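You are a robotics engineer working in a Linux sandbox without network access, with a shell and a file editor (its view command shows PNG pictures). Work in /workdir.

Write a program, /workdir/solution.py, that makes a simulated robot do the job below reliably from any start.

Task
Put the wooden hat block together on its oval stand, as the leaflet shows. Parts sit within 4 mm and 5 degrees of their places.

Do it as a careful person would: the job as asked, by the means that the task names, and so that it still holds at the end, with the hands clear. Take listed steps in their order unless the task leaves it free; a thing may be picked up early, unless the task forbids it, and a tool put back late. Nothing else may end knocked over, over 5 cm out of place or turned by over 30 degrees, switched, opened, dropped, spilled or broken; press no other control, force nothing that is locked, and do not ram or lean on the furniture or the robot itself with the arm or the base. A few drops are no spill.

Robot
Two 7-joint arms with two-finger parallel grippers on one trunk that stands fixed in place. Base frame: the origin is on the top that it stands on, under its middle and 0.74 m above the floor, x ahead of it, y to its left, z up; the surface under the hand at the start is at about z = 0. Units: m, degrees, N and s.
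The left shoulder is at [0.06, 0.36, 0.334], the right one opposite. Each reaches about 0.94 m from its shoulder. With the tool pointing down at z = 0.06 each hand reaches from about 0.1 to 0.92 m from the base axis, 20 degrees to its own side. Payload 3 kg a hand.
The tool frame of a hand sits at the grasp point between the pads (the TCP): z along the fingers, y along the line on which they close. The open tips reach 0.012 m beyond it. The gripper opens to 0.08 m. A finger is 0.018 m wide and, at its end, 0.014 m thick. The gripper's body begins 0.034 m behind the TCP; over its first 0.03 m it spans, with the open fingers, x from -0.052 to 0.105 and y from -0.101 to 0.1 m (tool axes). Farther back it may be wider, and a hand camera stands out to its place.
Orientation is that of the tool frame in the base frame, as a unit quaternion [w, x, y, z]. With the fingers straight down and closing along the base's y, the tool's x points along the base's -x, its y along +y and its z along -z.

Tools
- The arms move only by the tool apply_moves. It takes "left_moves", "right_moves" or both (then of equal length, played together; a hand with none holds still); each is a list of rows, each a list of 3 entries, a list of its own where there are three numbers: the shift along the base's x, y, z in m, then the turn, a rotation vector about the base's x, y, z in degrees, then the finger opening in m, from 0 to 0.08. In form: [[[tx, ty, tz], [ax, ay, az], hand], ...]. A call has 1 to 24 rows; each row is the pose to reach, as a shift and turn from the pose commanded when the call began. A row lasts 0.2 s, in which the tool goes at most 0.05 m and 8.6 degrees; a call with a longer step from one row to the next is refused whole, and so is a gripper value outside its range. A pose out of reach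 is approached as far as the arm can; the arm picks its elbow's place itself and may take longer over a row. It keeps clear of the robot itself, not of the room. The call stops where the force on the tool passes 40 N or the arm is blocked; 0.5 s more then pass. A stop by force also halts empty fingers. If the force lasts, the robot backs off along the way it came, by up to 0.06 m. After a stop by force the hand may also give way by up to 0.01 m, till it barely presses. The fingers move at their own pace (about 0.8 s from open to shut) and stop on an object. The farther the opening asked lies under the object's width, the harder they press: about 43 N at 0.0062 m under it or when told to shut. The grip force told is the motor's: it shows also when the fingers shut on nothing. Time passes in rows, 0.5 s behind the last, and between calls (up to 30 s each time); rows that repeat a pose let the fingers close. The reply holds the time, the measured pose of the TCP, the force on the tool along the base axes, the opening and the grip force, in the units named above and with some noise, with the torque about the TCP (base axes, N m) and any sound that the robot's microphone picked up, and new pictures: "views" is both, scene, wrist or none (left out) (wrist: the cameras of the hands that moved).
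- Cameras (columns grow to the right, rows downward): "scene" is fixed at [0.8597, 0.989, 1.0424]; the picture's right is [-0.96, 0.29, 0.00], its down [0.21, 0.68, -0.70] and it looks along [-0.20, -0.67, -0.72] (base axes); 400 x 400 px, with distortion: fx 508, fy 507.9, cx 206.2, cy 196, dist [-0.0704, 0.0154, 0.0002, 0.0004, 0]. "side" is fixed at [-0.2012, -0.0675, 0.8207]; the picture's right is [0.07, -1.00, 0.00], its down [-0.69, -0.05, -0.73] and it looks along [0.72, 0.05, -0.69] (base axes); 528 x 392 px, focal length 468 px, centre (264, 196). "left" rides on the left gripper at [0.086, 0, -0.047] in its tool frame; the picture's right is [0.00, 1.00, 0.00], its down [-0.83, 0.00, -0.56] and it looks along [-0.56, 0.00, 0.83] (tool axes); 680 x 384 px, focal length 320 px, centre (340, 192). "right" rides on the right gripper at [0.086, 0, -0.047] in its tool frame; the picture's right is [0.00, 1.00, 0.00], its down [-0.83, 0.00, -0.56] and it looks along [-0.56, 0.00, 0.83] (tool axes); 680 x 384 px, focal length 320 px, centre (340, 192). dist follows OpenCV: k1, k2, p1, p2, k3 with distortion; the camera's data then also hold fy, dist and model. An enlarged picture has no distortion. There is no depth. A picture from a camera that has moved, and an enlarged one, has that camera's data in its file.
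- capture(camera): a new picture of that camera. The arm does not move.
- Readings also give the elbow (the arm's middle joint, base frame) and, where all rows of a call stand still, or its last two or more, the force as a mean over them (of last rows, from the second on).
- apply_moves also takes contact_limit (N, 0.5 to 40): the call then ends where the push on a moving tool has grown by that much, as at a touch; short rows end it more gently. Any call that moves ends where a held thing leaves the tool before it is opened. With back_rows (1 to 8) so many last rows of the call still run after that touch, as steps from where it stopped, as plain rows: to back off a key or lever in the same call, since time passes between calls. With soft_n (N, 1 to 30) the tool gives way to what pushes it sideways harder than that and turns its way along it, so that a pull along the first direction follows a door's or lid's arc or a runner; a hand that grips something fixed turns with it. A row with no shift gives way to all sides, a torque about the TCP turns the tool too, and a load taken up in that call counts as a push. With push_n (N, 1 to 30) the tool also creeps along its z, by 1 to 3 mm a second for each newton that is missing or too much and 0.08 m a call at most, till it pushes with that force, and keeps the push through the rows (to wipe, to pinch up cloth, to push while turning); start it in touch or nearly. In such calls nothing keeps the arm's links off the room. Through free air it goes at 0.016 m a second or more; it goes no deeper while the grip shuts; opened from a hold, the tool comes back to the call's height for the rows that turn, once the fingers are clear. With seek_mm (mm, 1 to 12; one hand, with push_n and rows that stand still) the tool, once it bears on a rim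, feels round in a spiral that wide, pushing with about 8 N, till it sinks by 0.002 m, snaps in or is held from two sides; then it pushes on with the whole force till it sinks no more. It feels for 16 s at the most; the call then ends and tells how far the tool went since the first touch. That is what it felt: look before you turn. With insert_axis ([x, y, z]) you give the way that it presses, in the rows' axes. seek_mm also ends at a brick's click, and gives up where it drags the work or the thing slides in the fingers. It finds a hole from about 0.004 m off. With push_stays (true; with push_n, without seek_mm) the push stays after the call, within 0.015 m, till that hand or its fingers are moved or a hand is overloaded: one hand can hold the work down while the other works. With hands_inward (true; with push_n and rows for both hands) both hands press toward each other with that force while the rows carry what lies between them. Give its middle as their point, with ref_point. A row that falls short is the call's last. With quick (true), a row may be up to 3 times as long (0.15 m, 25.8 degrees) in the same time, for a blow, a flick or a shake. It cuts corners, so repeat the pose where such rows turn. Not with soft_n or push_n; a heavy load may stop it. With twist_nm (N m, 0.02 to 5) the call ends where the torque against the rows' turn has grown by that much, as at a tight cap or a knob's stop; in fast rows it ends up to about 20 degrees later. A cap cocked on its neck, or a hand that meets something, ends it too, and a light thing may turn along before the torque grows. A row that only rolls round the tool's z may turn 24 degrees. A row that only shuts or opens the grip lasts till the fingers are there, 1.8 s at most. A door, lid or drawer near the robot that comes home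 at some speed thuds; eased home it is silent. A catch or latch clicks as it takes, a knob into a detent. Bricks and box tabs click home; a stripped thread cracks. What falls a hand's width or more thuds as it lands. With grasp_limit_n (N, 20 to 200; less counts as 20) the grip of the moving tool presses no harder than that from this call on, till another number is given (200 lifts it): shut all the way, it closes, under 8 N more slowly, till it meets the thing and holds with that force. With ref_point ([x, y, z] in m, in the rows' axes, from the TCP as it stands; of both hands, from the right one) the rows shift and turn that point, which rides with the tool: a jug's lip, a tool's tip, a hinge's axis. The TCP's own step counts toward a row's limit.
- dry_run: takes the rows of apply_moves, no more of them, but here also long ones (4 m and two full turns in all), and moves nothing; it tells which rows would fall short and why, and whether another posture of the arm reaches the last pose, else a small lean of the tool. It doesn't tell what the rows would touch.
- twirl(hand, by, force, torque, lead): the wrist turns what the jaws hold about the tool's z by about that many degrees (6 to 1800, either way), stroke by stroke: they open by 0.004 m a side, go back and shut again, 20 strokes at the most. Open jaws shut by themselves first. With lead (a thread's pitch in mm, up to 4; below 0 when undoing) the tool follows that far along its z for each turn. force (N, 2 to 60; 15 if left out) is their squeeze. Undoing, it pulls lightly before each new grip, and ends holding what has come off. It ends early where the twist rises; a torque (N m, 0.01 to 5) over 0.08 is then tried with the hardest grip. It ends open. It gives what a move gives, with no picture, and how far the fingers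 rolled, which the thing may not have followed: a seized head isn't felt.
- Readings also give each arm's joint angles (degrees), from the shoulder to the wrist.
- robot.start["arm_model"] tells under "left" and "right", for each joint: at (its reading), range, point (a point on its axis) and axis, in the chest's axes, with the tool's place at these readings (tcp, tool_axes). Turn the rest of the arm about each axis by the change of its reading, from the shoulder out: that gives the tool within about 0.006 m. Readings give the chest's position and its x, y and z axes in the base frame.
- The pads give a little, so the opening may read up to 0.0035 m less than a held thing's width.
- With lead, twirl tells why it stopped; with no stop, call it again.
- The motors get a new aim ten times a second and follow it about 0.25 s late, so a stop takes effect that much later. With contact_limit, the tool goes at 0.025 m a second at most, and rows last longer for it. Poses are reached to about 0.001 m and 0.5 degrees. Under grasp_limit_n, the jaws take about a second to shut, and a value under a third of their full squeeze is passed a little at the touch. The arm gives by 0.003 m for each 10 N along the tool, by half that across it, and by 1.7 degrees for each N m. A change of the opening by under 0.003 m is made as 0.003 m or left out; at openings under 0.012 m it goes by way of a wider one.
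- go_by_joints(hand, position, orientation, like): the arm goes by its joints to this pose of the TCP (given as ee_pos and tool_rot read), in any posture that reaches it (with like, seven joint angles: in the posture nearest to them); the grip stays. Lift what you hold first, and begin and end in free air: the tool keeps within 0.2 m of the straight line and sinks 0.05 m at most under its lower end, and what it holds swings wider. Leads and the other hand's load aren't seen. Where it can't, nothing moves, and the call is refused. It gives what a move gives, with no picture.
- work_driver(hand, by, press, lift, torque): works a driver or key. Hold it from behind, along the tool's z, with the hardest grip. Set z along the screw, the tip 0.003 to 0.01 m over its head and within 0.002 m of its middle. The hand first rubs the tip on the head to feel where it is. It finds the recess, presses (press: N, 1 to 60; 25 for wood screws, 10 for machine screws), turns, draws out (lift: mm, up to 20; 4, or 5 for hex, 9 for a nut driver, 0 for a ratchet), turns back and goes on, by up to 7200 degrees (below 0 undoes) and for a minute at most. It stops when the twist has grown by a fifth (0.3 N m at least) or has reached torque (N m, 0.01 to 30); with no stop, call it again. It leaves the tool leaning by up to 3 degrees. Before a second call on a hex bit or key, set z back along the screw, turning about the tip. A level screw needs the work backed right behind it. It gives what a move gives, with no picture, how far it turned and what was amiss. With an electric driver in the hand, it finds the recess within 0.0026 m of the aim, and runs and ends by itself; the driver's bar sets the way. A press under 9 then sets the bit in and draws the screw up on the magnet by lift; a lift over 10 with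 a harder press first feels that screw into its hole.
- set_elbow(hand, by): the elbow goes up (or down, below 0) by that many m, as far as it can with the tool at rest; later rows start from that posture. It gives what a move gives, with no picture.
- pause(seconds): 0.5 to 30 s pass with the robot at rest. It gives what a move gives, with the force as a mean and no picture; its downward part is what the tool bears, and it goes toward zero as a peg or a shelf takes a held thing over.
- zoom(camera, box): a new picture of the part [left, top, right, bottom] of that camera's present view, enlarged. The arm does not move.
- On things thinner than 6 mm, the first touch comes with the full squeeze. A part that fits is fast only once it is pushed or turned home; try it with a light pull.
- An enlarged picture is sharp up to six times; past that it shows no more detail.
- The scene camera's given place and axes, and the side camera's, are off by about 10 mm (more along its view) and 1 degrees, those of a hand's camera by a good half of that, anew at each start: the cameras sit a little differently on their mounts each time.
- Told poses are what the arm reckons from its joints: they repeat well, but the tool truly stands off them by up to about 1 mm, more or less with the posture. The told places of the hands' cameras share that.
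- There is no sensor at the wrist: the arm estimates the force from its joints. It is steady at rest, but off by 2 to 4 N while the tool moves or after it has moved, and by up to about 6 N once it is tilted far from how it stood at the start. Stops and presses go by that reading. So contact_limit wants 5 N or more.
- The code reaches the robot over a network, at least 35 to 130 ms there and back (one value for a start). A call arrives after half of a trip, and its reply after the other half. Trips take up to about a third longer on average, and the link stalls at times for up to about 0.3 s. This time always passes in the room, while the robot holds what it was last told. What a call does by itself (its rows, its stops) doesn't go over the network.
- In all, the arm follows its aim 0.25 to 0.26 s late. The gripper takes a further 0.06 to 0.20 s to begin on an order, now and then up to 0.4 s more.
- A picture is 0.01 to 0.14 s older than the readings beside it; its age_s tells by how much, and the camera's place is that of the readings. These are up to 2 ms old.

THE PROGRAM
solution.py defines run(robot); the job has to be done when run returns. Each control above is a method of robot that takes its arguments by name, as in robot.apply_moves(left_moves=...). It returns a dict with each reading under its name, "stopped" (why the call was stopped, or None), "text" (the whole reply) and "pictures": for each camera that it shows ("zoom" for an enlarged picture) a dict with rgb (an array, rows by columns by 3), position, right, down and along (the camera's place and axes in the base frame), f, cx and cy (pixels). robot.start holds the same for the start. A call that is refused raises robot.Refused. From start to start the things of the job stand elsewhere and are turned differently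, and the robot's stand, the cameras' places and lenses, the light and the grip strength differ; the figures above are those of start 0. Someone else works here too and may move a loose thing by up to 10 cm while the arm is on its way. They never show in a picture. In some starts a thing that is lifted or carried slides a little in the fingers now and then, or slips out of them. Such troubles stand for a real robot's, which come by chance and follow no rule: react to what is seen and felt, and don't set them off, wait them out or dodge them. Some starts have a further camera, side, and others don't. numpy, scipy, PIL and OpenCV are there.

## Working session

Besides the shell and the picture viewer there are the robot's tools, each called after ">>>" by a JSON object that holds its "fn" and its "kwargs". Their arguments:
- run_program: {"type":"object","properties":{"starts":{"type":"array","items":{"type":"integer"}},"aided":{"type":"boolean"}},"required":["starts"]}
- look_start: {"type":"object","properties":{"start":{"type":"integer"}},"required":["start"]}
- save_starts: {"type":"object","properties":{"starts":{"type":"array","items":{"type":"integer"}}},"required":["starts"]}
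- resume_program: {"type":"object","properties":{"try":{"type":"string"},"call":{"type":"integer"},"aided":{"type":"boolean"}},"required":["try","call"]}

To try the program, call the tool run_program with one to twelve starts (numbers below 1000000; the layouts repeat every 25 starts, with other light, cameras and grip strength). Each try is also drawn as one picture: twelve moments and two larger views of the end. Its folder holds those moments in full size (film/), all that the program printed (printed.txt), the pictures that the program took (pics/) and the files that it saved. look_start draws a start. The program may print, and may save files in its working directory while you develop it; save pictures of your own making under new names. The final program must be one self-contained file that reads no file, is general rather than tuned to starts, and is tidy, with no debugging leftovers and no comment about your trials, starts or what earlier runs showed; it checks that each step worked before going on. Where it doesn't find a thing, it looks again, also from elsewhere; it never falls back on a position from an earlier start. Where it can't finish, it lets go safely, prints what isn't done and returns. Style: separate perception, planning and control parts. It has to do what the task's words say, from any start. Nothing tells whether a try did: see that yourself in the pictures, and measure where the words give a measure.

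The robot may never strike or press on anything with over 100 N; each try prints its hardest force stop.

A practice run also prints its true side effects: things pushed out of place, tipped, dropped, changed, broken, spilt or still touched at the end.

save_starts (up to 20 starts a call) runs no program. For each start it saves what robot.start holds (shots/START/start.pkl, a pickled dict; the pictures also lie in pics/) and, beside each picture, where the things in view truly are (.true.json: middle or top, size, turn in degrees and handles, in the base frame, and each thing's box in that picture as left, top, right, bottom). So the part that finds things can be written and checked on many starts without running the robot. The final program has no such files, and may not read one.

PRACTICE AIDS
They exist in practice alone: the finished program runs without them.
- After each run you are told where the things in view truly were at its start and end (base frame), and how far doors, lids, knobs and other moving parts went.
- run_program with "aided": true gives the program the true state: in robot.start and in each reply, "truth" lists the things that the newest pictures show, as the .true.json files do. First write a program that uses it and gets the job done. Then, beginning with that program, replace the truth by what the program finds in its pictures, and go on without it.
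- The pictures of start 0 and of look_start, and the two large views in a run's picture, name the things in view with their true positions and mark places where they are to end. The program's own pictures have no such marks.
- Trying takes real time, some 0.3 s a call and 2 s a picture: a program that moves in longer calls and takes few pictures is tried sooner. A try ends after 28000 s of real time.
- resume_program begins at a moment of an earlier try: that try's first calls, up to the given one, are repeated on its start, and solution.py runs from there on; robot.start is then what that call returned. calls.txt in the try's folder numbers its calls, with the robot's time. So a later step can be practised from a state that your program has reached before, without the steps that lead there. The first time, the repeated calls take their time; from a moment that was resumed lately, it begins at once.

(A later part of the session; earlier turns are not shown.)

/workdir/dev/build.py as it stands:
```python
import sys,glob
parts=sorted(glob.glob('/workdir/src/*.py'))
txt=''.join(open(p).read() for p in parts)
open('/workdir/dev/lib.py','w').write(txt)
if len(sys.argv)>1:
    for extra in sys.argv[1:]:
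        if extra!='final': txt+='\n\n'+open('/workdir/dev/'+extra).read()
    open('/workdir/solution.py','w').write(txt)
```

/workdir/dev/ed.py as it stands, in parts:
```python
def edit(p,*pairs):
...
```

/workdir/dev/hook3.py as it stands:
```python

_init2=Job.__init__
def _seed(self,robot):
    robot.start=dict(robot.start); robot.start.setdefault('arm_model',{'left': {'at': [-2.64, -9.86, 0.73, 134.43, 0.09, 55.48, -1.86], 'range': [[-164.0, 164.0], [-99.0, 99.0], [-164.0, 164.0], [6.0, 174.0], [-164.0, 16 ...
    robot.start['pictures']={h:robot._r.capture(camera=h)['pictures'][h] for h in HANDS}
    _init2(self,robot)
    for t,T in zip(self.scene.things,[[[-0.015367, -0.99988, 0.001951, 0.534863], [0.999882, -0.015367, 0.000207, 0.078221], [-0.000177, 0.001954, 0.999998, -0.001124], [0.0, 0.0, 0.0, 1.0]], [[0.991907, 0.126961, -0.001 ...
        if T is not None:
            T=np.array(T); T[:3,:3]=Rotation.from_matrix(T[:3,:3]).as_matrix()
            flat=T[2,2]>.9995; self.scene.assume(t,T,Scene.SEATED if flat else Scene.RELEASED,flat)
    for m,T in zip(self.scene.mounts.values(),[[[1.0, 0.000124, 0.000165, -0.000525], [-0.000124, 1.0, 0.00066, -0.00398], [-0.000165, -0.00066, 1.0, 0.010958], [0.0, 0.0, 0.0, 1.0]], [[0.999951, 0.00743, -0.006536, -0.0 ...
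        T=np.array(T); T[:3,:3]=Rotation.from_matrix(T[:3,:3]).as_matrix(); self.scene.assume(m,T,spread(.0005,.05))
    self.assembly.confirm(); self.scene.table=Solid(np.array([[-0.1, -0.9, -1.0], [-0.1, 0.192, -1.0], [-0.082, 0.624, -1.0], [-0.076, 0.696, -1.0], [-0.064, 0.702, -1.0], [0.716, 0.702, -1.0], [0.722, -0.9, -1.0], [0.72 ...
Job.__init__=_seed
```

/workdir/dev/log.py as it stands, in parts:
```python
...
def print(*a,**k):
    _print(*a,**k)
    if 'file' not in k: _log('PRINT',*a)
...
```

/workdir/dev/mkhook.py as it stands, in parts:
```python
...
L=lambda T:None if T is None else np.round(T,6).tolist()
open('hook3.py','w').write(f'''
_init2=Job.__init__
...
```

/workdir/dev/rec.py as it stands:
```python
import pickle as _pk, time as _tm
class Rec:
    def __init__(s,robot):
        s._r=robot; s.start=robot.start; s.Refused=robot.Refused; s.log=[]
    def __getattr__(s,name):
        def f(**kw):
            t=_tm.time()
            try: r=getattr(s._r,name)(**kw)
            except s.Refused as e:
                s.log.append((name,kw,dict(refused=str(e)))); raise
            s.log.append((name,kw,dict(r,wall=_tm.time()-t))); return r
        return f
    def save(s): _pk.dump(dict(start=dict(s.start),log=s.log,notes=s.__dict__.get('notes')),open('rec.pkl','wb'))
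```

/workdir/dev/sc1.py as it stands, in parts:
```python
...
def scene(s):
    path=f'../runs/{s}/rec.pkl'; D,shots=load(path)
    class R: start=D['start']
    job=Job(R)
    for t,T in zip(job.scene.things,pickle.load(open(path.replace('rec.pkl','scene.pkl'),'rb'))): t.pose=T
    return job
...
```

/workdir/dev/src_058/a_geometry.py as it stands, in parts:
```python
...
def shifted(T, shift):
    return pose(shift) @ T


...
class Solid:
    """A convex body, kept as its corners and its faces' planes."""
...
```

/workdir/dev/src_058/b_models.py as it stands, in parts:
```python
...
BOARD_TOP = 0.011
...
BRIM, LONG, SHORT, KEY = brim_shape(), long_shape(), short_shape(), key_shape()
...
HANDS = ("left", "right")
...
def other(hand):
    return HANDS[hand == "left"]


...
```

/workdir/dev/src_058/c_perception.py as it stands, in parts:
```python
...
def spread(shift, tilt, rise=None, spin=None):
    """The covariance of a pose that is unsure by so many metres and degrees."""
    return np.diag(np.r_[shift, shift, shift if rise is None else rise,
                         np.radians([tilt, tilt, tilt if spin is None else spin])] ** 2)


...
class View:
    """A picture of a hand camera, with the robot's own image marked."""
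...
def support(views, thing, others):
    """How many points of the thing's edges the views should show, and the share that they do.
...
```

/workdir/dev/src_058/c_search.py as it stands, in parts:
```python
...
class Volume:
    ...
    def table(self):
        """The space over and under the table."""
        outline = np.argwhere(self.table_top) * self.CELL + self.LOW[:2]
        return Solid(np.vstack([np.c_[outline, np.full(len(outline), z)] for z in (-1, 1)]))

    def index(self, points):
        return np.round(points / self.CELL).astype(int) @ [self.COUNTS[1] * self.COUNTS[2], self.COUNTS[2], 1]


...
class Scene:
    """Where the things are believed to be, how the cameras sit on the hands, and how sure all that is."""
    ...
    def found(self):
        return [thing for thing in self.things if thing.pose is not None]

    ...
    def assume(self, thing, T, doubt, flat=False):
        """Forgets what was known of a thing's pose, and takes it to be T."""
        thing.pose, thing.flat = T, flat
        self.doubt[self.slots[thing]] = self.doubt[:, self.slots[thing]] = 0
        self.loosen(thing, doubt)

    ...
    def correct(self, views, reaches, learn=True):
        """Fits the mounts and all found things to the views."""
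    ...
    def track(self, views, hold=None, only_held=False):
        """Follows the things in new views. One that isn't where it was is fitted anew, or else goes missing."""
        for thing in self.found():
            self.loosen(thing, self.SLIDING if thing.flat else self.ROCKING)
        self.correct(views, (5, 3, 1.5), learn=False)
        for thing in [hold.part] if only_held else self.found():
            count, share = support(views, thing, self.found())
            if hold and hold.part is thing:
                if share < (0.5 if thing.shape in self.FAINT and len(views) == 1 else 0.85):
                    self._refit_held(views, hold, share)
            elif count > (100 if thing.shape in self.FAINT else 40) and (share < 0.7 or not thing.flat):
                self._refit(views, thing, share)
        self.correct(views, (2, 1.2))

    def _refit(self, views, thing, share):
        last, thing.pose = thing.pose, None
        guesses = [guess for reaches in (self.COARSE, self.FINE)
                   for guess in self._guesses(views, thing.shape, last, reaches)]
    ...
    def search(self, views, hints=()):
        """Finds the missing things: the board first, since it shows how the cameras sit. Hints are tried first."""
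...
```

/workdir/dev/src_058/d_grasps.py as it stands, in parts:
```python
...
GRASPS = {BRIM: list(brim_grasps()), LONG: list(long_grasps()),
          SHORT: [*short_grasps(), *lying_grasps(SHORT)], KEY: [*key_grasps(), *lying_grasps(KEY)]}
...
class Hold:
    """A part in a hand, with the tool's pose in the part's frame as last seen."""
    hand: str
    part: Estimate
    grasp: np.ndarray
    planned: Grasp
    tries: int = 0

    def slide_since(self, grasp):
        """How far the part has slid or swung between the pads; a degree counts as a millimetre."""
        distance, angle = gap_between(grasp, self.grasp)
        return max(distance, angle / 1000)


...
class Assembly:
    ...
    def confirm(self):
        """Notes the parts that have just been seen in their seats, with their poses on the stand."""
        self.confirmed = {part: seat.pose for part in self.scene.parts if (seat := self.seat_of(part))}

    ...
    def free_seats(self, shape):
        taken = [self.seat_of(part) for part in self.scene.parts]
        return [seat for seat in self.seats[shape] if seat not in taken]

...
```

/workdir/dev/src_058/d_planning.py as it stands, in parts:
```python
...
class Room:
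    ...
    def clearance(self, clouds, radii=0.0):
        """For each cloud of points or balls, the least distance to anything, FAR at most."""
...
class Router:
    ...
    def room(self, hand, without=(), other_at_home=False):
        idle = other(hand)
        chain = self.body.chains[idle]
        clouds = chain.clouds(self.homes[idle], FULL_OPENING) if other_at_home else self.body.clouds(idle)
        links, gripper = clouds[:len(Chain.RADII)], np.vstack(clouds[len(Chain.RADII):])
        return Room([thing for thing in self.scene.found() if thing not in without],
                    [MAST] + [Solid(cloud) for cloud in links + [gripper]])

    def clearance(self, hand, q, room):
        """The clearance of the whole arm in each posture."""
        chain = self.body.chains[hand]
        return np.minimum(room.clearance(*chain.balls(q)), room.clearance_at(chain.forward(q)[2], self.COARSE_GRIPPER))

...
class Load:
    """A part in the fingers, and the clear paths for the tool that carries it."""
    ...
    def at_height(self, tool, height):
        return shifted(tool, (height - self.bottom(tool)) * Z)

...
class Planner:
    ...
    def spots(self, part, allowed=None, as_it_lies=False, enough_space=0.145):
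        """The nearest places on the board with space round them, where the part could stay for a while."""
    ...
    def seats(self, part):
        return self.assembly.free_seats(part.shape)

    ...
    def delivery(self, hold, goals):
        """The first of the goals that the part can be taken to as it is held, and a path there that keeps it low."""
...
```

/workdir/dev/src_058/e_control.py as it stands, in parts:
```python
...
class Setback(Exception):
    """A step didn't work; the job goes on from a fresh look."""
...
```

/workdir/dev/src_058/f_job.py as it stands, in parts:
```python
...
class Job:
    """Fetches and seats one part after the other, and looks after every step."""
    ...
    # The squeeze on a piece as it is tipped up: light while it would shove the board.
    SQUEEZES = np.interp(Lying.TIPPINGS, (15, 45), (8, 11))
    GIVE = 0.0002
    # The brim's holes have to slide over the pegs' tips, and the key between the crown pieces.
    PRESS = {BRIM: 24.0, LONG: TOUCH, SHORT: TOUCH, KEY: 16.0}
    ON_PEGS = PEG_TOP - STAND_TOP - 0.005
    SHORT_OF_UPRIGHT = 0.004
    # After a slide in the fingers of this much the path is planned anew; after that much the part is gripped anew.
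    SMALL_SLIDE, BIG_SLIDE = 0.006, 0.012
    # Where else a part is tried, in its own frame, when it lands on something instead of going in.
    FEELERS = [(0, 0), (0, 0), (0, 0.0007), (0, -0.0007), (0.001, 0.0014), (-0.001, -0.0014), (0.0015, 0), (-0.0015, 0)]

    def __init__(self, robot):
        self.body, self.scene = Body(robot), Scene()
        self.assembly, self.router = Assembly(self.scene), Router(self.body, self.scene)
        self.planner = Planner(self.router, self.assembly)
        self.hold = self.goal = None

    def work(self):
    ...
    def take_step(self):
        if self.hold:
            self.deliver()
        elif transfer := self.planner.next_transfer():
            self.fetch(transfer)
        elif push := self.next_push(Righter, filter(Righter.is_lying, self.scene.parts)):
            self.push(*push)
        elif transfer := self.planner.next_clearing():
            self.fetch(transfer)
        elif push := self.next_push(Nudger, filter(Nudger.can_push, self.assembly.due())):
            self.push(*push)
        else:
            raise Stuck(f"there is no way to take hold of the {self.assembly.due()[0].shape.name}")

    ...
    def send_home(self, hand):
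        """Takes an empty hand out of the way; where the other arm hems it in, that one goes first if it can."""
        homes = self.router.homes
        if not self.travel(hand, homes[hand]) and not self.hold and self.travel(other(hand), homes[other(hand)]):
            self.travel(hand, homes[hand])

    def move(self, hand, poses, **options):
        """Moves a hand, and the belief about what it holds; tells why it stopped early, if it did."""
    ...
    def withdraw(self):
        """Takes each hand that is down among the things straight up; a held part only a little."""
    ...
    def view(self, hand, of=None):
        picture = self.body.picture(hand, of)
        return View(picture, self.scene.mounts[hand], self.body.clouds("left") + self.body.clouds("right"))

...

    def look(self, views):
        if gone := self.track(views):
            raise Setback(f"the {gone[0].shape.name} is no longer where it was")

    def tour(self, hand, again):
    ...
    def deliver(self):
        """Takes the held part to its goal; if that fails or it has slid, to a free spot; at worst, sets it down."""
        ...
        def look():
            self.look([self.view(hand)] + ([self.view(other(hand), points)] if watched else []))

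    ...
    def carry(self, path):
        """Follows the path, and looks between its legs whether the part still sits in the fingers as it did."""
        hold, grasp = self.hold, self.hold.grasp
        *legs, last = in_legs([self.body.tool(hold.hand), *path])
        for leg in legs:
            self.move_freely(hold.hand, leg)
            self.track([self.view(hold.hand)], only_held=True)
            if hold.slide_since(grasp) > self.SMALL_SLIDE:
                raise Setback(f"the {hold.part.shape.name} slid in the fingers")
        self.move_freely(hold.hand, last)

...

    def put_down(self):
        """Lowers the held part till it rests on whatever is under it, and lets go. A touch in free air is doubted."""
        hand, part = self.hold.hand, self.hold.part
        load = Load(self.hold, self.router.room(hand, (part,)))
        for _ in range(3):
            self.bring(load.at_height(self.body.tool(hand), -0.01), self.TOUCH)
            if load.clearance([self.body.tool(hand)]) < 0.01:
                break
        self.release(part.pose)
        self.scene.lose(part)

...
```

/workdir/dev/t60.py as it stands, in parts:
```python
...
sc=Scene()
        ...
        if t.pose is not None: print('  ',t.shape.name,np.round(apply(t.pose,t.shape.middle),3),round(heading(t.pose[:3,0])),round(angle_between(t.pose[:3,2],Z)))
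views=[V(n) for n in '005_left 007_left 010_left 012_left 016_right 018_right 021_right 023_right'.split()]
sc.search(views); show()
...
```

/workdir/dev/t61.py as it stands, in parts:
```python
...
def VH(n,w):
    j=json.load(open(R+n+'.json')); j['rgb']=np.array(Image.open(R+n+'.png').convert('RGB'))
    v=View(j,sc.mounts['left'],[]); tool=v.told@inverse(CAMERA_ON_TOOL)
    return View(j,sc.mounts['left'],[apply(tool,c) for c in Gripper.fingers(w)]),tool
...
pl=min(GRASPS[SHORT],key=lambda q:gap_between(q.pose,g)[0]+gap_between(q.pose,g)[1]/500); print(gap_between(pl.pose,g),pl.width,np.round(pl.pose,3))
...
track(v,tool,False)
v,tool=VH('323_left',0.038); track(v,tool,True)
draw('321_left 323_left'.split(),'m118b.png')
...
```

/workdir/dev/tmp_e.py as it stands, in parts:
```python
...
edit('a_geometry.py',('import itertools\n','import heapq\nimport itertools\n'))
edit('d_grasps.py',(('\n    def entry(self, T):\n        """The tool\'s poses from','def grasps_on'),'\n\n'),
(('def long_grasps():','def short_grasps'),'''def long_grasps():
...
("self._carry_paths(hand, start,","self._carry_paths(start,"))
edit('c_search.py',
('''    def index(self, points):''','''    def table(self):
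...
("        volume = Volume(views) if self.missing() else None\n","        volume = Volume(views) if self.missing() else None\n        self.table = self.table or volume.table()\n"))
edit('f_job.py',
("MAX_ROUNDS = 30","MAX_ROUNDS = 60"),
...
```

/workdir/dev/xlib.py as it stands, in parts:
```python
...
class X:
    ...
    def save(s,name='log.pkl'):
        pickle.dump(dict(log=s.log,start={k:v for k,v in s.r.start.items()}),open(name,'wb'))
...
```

```bash
cd /workdir/dev; export OMP_NUM_THREADS=1 OPENBLAS_NUM_THREADS=1; python - <<'E'
from ed import edit
edit('d_grasps.py',('''    """A part in a hand, with the tool's pose in the part's frame as last seen."""
''','''    """A part in a hand, with the tool's pose in the part's frame as last seen; astray if it no longer sits so."""
'''),('''    tries: int = 0
''','''    tries: int = 0
    is_astray: bool = False
'''))
edit('c_search.py',('''                self._refit(views, thing, share)
        self.correct(views, (2, 1.2))
''','''                self._refit(views, thing, share)
        self.correct(views, (2, 1.2))
        if hold:
            count, share = support(views, hold.part, self.found())
            hold.is_astray = share < 0.3 if count > 40 else hold.is_astray
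'''))
edit('f_job.py',('''        if self.hold:
            self.deliver()
''','''        if self.hold and self.hold.is_astray:
            self.set_aside()
        elif self.hold:
            self.deliver()
'''),('''    def look(self, views):
        if gone := self.track(views):
            raise Setback(f"the {gone[0].shape.name} is no longer where it was")
''','''    def look(self, views, only_held=False):
        if gone := self.track(views, only_held):
            raise Setback(f"the {gone[0].shape.name} is no longer where it was")
        if self.hold and self.hold.is_astray:
            raise Setback(f"the {self.hold.part.shape.name} can't be made out in the fingers")
'''),('''            self.track([self.view(hold.hand)], only_held=True)
''','''            self.look([self.view(hold.hand)], only_held=True)
'''),('''    def put_down(self):
''','''    def set_aside(self):
        """Gives up a part that is astray in the fingers: on the spot, or if things lie under it, beside them."""
        hold, tool = self.hold, self.body.tool(self.hold.hand)
        self.planner.grudges[hold.hand, hold.planned] += 0.3
        load = Load(hold, self.router.room(hold.hand, (hold.part,)))
        if load.clearance([tool, load.at_height(tool, BOARD_TOP + 0.005)]) < 0:
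            self.send_home(other(hold.hand))
            _, path = self.planner.delivery(hold, self.planner.spots(hold.part, enough_space=0.07))
            self.move(hold.hand, [shifted(T, self.DEEPEST_SAG * Z) for T in path or []])
        self.put_down()

    def put_down(self):
'''),('''            if load.clearance([self.body.tool(hand)]) < 0.01:
''','''            if self.hold.is_astray or load.clearance([self.body.tool(hand)]) < 0.01:
'''),('''    SMALL_SLIDE, BIG_SLIDE = 0.006, 0.012
''','''    SMALL_SLIDE, BIG_SLIDE = 0.006, 0.012
    DEEPEST_SAG = 0.03
'''))
E
python build.py; cat > t63.py <<'E'
src=open('t61.py').read().split("v,tool=VH('323_left'")[0]
exec(src)
import pickle,glob
L=lambda T:None if T is None else np.round(T,6).tolist()
arm=open('hook3.py').read().split("setdefault('arm_model',")[1].split(")\n")[0]
# the leaflet as first found
lf=Scene(); lf.search([View(dict(json.load(open(R+n+'.json')),rgb=np.array(Image.open(R+n+'.png').convert('RGB'))),lf.mounts['right' if 'right' in n else 'left'],[]) for n in '005_left 007_left 010_left 012_left 016_right 018_right 021_right 023_right'.split()])
sc.leaflet.pose=lf.leaflet.pose
open('hook4.py','w').write(f'''
_init2=Job.__init__
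def _seed(self,robot):
    robot.start=dict(robot.start); robot.start.setdefault('arm_model',{arm})
    robot.start['pictures']={{h:robot._r.capture(camera=h)['pictures'][h] for h in HANDS}}
    _init2(self,robot)
    for t,T in zip(self.scene.things,{[L(t.pose) for t in sc.things]}):
        if T is not None:
            T=np.array(T); T[:3,:3]=Rotation.from_matrix(T[:3,:3]).as_matrix()
            flat=T[2,2]>.9995; self.scene.assume(t,T,Scene.SEATED if flat else Scene.RELEASED,flat)
    for m,T in zip(self.scene.mounts.values(),{[L(m.pose) for m in sc.mounts.values()]}):
        T=np.array(T); T[:3,:3]=Rotation.from_matrix(T[:3,:3]).as_matrix(); self.scene.assume(m,T,spread(.001,.1))
    self.assembly.confirm(); self.scene.table=Solid(np.array({L(sc.table.corners)}))
    part=self.scene.parts[{sc.parts.index(part)}]; pl=GRASPS[SHORT][{GRASPS[SHORT].index(pl)}]
    self.hold=Hold('left',part,pl.pose,pl); part.flat=False; self.goal=self.planner.seats(part)[0]; self.body.openings['left']=0.0
    try: self.look([self.view('left')],only_held=True)
    except Setback as s: print('Setback:',s); self.withdraw()
Job.__init__=_seed
''')
v,tool=VH('323_left',0.038); track(v,tool,True); print(hold.is_astray)
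E
python t63.py | tail -4; python build.py rec.py log.py hook4.py; sed -n 281,286p ../runs/057_start118/calls.txt
```

```text
after (np.int64(84), np.float64(0.9867848311134191)) slide 0.0007531999995610248
before (np.int64(81), np.float64(0.0012937401866516599))
after (np.int64(81), np.float64(0.0005817528716114508)) slide 0.000753199999560956
True
281 584.8 s apply_moves
282 584.9 s capture
283 589.0 s apply_moves
284 589.2 s capture
285 591.8 s apply_moves
286 593.2 s apply_moves
```

>>> {"fn": "resume_program", "kwargs": {"try": "057_start118", "call": 283}}

```text
start 118: the program ran to its end; ended at 844 s after 150 calls; force stops 0; side effects: none; picture: runs/059_start118/film.png
truly, at the start (base frame, m): oval block stand middle [0.514, 0.078, 0.03], turned 89.0 degrees; brim half middle [0.511, -0.13, 0.026], turned -91.0 degrees; brim half middle [0.456, -0.298, 0.026], turned -90.0 degrees; long crown piece middle [0.382, 0.319, 0.063], turned 76.0 degrees; long crown piece middle [0.502, 0.353, 0.063], turned 87.0 degrees; short crown piece middle [0.601, 0.267, 0.063], turned 93.0 degrees; short crown piece middle [0.607, 0.352, 0.063], turned 86.0 degrees; key piece middle [0.604, 0.48, 0.073], turned -37.0 degrees; hat board middle [0.514, 0.078, 0.006], turned 89.0 degrees; leaflet middle [0.185, 0.02, 0.133], turned 85.0 degrees
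truly, at the end (base frame, m): oval block stand middle [0.514, 0.078, 0.03], turned 89.0 degrees; brim half middle [0.513, 0.012, 0.042], turned -91.0 degrees; brim half middle [0.516, 0.145, 0.042], turned 89.0 degrees; long crown piece middle [0.464, 0.08, 0.079], turned 89.0 degrees; long crown piece middle [0.566, 0.077, 0.079], turned -91.0 degrees; short crown piece middle [0.514, 0.015, 0.079], turned -91.0 degrees; short crown piece middle [0.516, 0.142, 0.079], turned 89.0 degrees; key piece middle [0.515, 0.078, 0.089], turned -91.0 degrees; yellow scrap tray middle [0.48, -0.655, 0.013], turned 90.0 degrees
Setback: the short crown piece can't be made out in the fingers
The hat block is put together.
```

```bash
cd /workdir; head -30 runs/059_start118/log.txt | cut -c1-190
```

```text
  track 1v 0.4s bo 312 95% 0.7 0.0|le 39 27% 0.4 0.6|sh 92 38% 1.2 0.6|*sh 83 0% 0.2 0.0|
PRINT Setback: the short crown piece can't be made out in the fingers
#2 t591 l 1r d[0.0, 0.0, 20.0] a[0.0, 0.0, 0.0] o0 clNone -> [422.1, 342.2, 125.6] F[0.5, 0.7, -0.5] w47.5  
WITHDRAWN
#3 t593 l 3r d[0.0, 0.0, -60.5] a[0.0, 0.0, 0.0] o0 cl9.0 -> [422.9, 341.9, 105.6] F[-0.6, 0.4, 0.3] w47.5 STOP stopped in row 2 (left hand): the force on the tool changed by as much 
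#4 t594 l 3r d[0.0, 0.0, 0.0] a[0, 0, 0] o63 clNone -> [422.8, 341.9, 105.6] F[-0.9, 0.3, 0.9] w62.5  
#5 t597 l 8r d[-0.1, -0.2, 104.4] a[0.0, 0.0, 0.0] o63 clNone -> [422.4, 341.4, 210.3] F[0.1, -0.1, -0.4] w62.5  
#6 swing l [0.4, 0.52, 0.42]
#7 swing l [0.49, 0.45, 0.47]
#9 swing l [0.45, 0.15, 0.47]
#11 swing l [0.54, 0.15, 0.49]
#13 swing l [0.54, 0.54, 0.46]
#15 swing l [0.4, 0.52, 0.42]
  track 4v 0.6s bo 664 95% 1.1 0.2|le LOST|st 278 91% 0.7 0.1|br 430 83% 0.6 0.0|br 251 80% 0.5 0.3|lo 212 88% 0.5 0.1|lo 243 95% 0.9 0.2|sh 200 92% 7.4 9.1|ke 190 95% 0.7 0.0|
search 4v 3s missing ['le']
#16 swing r [0.49, -0.45, 0.47]
#18 swing r [0.45, -0.15, 0.47]
#20 swing r [0.54, -0.15, 0.49]
#22 swing r [0.54, -0.54, 0.46]
#24 swing r [0.4, -0.52, 0.42]
  track 8v 0.9s bo 1172 98% 0.7 0.1|st 625 80% 0.3 0.0|br 599 81% 0.4 0.1|br 775 71% 0.5 0.0|lo 386 86% 0.6 0.1|lo 450 88% 0.6 0.0|sh 312 88% 0.4 0.1|sh 293 94% 0.4 0.2|ke 190 95% 0.5 0.0|
search 8v 1s missing []
PLAN 1.1s left sh at [0.492, 0.28, 0.011] grasp [0.0, 0.0, 0.075] lean 0 seat True [0.518, 0.143, 0.026] q [11.0, -7.0, 0.0, 147.0, -0.0, 40.0, 21.0]
#25 swing l [0.49, 0.28, 0.21]
  track 1v 0.2s bo 138 99% 0.6 0.0|st 87 98% 0.1 0.0|br 229 90% 0.4 0.0|lo 35 100% 0.2 0.1|lo 90 86% 0.2 0.0|sh 111 98% 0.3 0.1|sh 79 96% 0.3 0.0|ke 97 92% 0.2 0.0|
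#27 t645 l 3r d[-0.5, -0.0, -63.0] a[-0.3, 0.1, 0.2] o68 cl12.0 -> [491.6, 280.0, 146.6] F[-0.5, 0.6, 0.2] w67.5  
  track 1v 0.2s bo 94 98% 0.5 0.0|st 117 83% 0.2 0.1|br 235 75% 0.2 0.1|lo 24 100% 0.1 0.0|lo 68 82% 0.1 0.0|sh 159 96% 0.2 0.1|sh 119 97% 0.5 0.1|ke 46 84% 0.2 0.0|
#29 t648 l 3r d[0.5, -0.6, -60.3] a[0.5, -0.1, 0.0] o68 cl12.0 -> [492.5, 279.5, 86.5] F[0.0, 0.3, 1.2] w67.5  
#30 t650 l 3r d[0.0, 0.0, 0.0] a[0, 0, 0] o0 clNone -> [492.4, 279.3, 86.6] F[-0.1, 0.2, 1.3] w53.2  
#31 t651 l 2r d[0.0, 0.0, 12.0] a[0.0, 0.0, 0.0] o0 clNone -> [491.9, 279.5, 98.2] F[0.1, -0.5, -1.1] w53.2  
```

View /workdir/runs/059_start118/film.png

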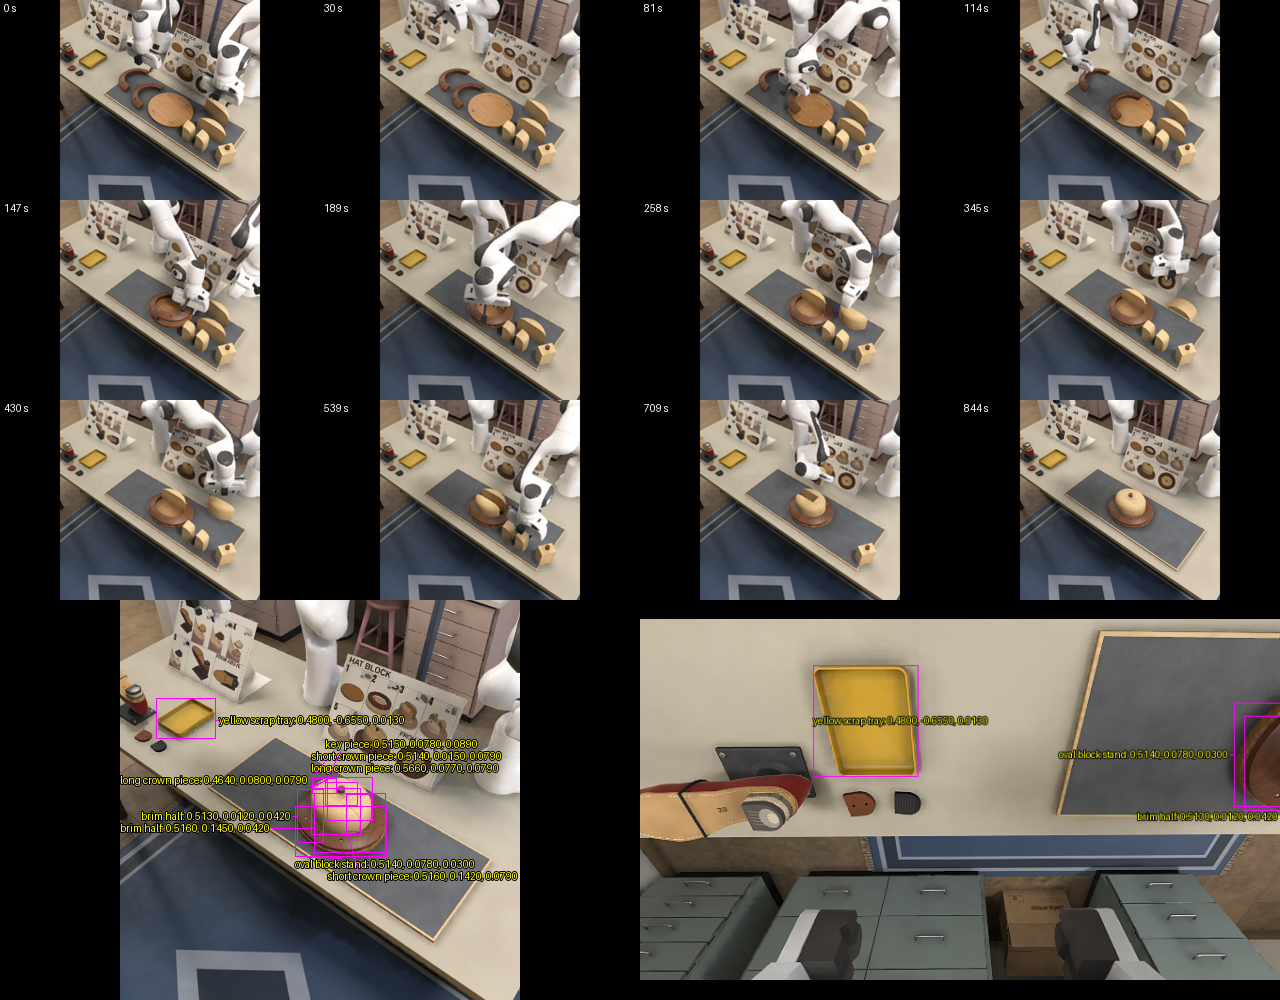

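```bash
cd /workdir/runs/057_start118; awk '$2>205 && $2<300' calls.txt | tr '\n' ';'; echo; python - <<'E'
import json,glob
from PIL import Image,ImageDraw
fs=[]
for f in sorted(glob.glob('pics/*.json')):
    j=json.load(open(f)); n=int(f.split('/')[1][:3])
    if 120<n<180: print(f, [round(x,3) for x in j['position']], [round(x,2) for x in j['along']]); fs.append(f[:-5]+'.png')
fs=fs[:20]
W=Image.new('RGB',(510*4,288*5))
for i,f in enumerate(fs):
    x=Image.open(f).convert('RGB').resize((510,288)); ImageDraw.Draw(x).text((5,5),f,fill='red')
    W.paste(x,(510*(i%4),288*(i//4)))
W.save('/workdir/dev/m118b.png')
E
```

```text
105 208.1 s go_by_joints;106 208.2 s capture;107 211.6 s apply_moves;108 211.7 s capture;109 215.2 s apply_moves;110 216.6 s apply_moves;111 217.7 s apply_moves;112 217.8 s capture;113 222.9 s apply_moves;114 223.1 s capture;115 226.9 s apply_moves;116 227.0 s capture;117 229.3 s apply_moves;118 230.6 s apply_moves;119 232.9 s go_by_joints;120 235.4 s go_by_joints;121 235.5 s capture;122 238.6 s go_by_joints;123 238.7 s capture;124 244.1 s go_by_joints;125 244.2 s capture;126 247.1 s go_by_joints;127 247.2 s capture;128 251.0 s go_by_joints;129 258.4 s go_by_joints;130 258.5 s capture;131 261.9 s apply_moves;132 262.0 s capture;133 265.5 s apply_moves;134 266.9 s apply_moves;135 267.9 s apply_moves;136 268.1 s capture;137 272.2 s apply_moves;138 273.5 s apply_moves;139 276.9 s go_by_joints;140 279.4 s go_by_joints;141 279.5 s capture;142 282.6 s go_by_joints;143 282.8 s capture;144 288.1 s go_by_joints;145 288.2 s capture;146 290.3 s go_by_joints;147 290.5 s capture;148 293.5 s go_by_joints;
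pics/123_right.json [0.462, -0.006, 0.257] [0.01, 0.56, -0.83]
pics/124_zoom.json [0.753, 0.226, 0.294] [-0.71, -0.41, -0.57]
pics/128_left.json [0.5, 0.268, 0.257] [0.03, 0.57, -0.82]
pics/130_left.json [0.5, 0.268, 0.195] [0.03, 0.56, -0.83]
pics/135_left.json [0.499, 0.268, 0.146] [0.03, 0.56, -0.83]
pics/137_left.json [0.392, 0.295, 0.155] [0.53, 0.18, -0.83]
pics/140_left.json [0.441, 0.403, 0.155] [0.21, -0.52, -0.83]
pics/145_left.json [0.421, 0.46, 0.54] [0.35, -0.07, -0.94]
pics/147_left.json [0.381, 0.12, 0.54] [0.35, 0.1, -0.93]
pics/150_left.json [0.621, 0.161, 0.54] [-0.55, -0.0, -0.83]
pics/152_left.json [0.561, 0.619, 0.52] [-0.14, -0.44, -0.89]
pics/156_right.json [0.462, 0.224, 0.257] [0.0, 0.56, -0.83]
pics/158_right.json [0.461, 0.224, 0.193] [0.0, 0.57, -0.82]
pics/162_right.json [0.461, 0.223, 0.145] [-0.0, 0.57, -0.82]
pics/168_left.json [0.421, 0.46, 0.541] [0.35, -0.07, -0.94]
pics/170_left.json [0.382, 0.121, 0.54] [0.35, 0.1, -0.93]
pics/173_left.json [0.621, 0.16, 0.54] [-0.56, 0.0, -0.83]
pics/175_left.json [0.56, 0.621, 0.52] [-0.13, -0.44, -0.89]
pics/179_right.json [0.282, 0.083, 0.256] [0.38, 0.42, -0.82]
```

View /workdir/dev/m118b.png

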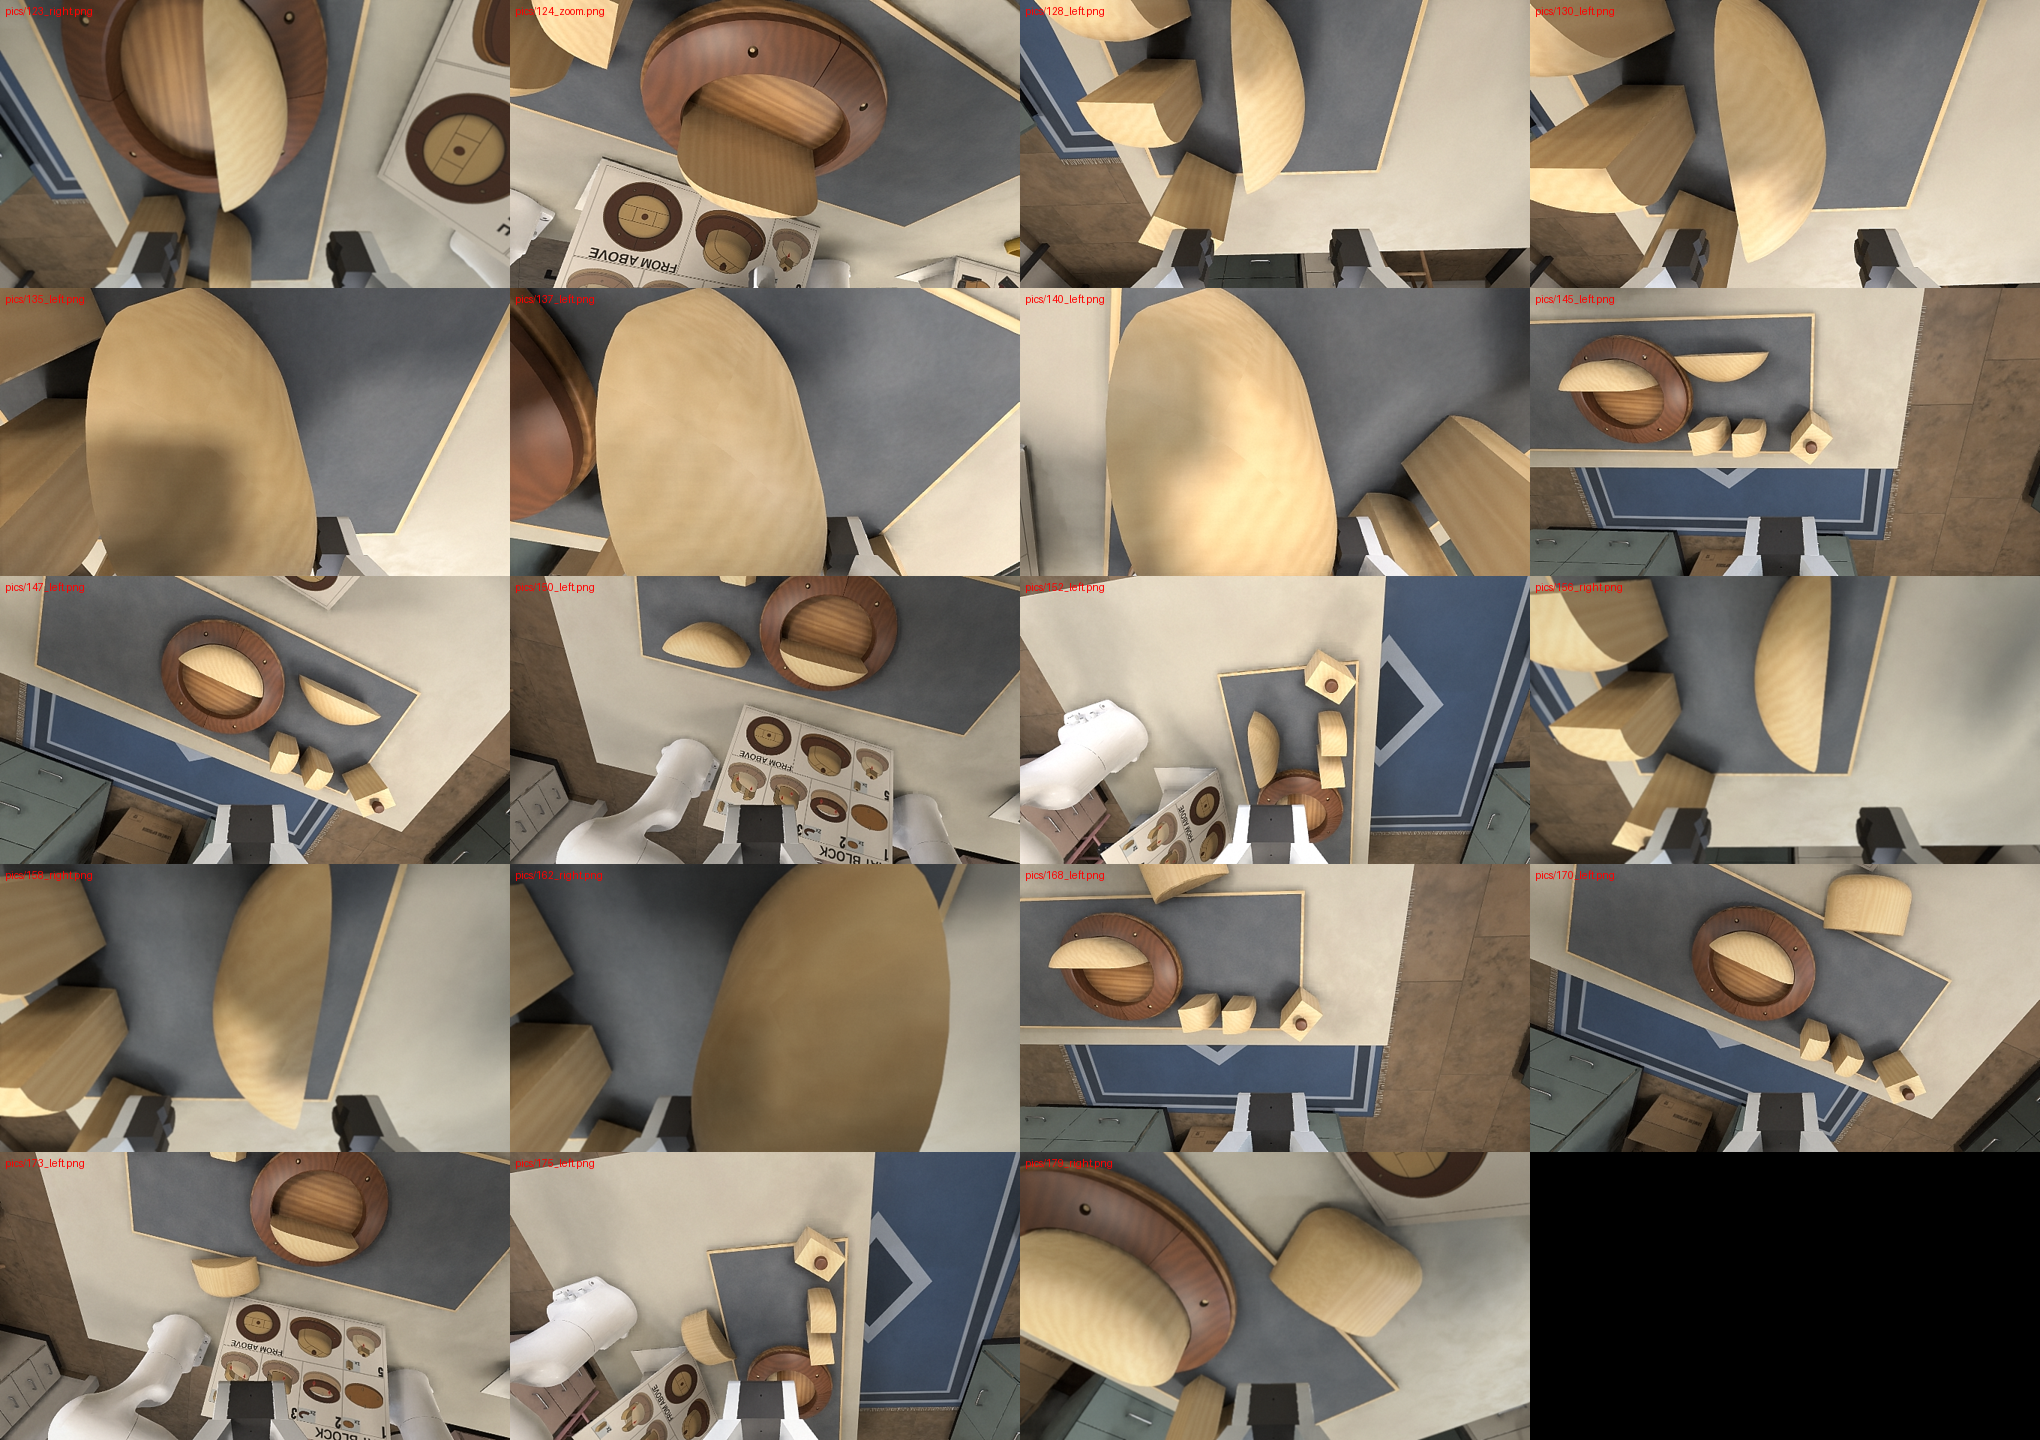

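```bash
cd /workdir/dev; export OMP_NUM_THREADS=1 OPENBLAS_NUM_THREADS=1; cat > hook5.py <<'E'
_al=Job.align; _faked=set()
def _align(self,goal,look):
    _al(self,goal,look)
    if goal.on_stand and goal.shape not in _faked and (goal.shape is KEY or len(self.assembly.free_seats(goal.shape))==1):
        _faked.add(goal.shape); self.hold.is_astray=True; raise Setback('FAKED astray '+goal.shape.name)
Job.align=_align
E
python build.py rec.py log.py hook5.py
```

```text
(no output)
```

>>> {"fn": "run_program", "kwargs": {"starts": [129,130]}}

```text
start 129: the program ran to its end; ended at 659 s after 382 calls; force stops 0; side effects: none; picture: runs/060_start129/film.png
truly, at the start (base frame, m): oval block stand middle [0.531, -0.034, 0.03], turned 89.0 degrees; brim half middle [0.527, -0.243, 0.026], turned -91.0 degrees; brim half middle [0.554, -0.398, 0.026], turned 87.0 degrees; long crown piece middle [0.386, 0.215, 0.063], turned 71.0 degrees; long crown piece middle [0.521, 0.241, 0.063], turned 87.0 degrees; short crown piece middle [0.651, 0.169, 0.063], turned 93.0 degrees; short crown piece middle [0.686, 0.262, 0.063], turned -75.0 degrees; key piece middle [0.622, 0.362, 0.073], turned 14.0 degrees; hat board middle [0.531, -0.034, 0.006], turned 89.0 degrees
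truly, at the end (base frame, m): oval block stand middle [0.531, -0.034, 0.03], turned 89.0 degrees; brim half middle [0.53, -0.101, 0.042], turned -91.0 degrees; brim half middle [0.532, 0.032, 0.042], turned 89.0 degrees; long crown piece middle [0.48, -0.034, 0.079], turned 89.0 degrees; long crown piece middle [0.582, -0.036, 0.079], turned -91.0 degrees; short crown piece middle [0.533, 0.029, 0.079], turned 89.0 degrees; short crown piece middle [0.53, -0.099, 0.079], turned -90.0 degrees; key piece middle [0.531, -0.035, 0.089], turned 90.0 degrees
Setback: FAKED astray brim half
Setback: FAKED astray long crown piece
Setback: FAKED astray short crown piece
Setback: FAKED astray key piece
Setback: the key piece slipped out of the fingers
The hat block is put together.

start 130: the program ran to its end; ended at 637 s after 372 calls; force stops 0; side effects: none; picture: runs/060_start130/film.png
truly, at the start (base frame, m): oval block stand middle [0.53, -0.022, 0.03], turned 87.0 degrees; brim half middle [0.52, -0.231, 0.026], turned -93.0 degrees; brim half middle [0.536, -0.408, 0.026], turned -94.0 degrees; long crown piece middle [0.391, 0.217, 0.063], turned -42.0 degrees; long crown piece middle [0.527, 0.253, 0.063], turned 85.0 degrees; short crown piece middle [0.623, 0.164, 0.063], turned 91.0 degrees; short crown piece middle [0.632, 0.248, 0.063], turned 84.0 degrees; key piece middle [0.682, 0.341, 0.073], turned -28.0 degrees; hat board middle [0.53, -0.022, 0.006], turned 87.0 degrees; leaflet middle [0.189, -0.005, 0.133], turned 87.0 degrees
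truly, at the end (base frame, m): oval block stand middle [0.53, -0.023, 0.03], turned 87.0 degrees; brim half middle [0.527, -0.09, 0.042], turned -93.0 degrees; brim half middle [0.533, 0.044, 0.042], turned 88.0 degrees; long crown piece middle [0.581, -0.025, 0.079], turned -93.0 degrees; long crown piece middle [0.48, -0.021, 0.079], turned 87.0 degrees; short crown piece middle [0.528, -0.087, 0.079], turned -93.0 degrees; short crown piece middle [0.534, 0.041, 0.079], turned 88.0 degrees; key piece middle [0.531, -0.023, 0.089], turned -93.0 degrees
Setback: FAKED astray brim half
Setback: FAKED astray long crown piece
Setback: FAKED astray short crown piece
Setback: FAKED astray key piece
The hat block is put together.
```

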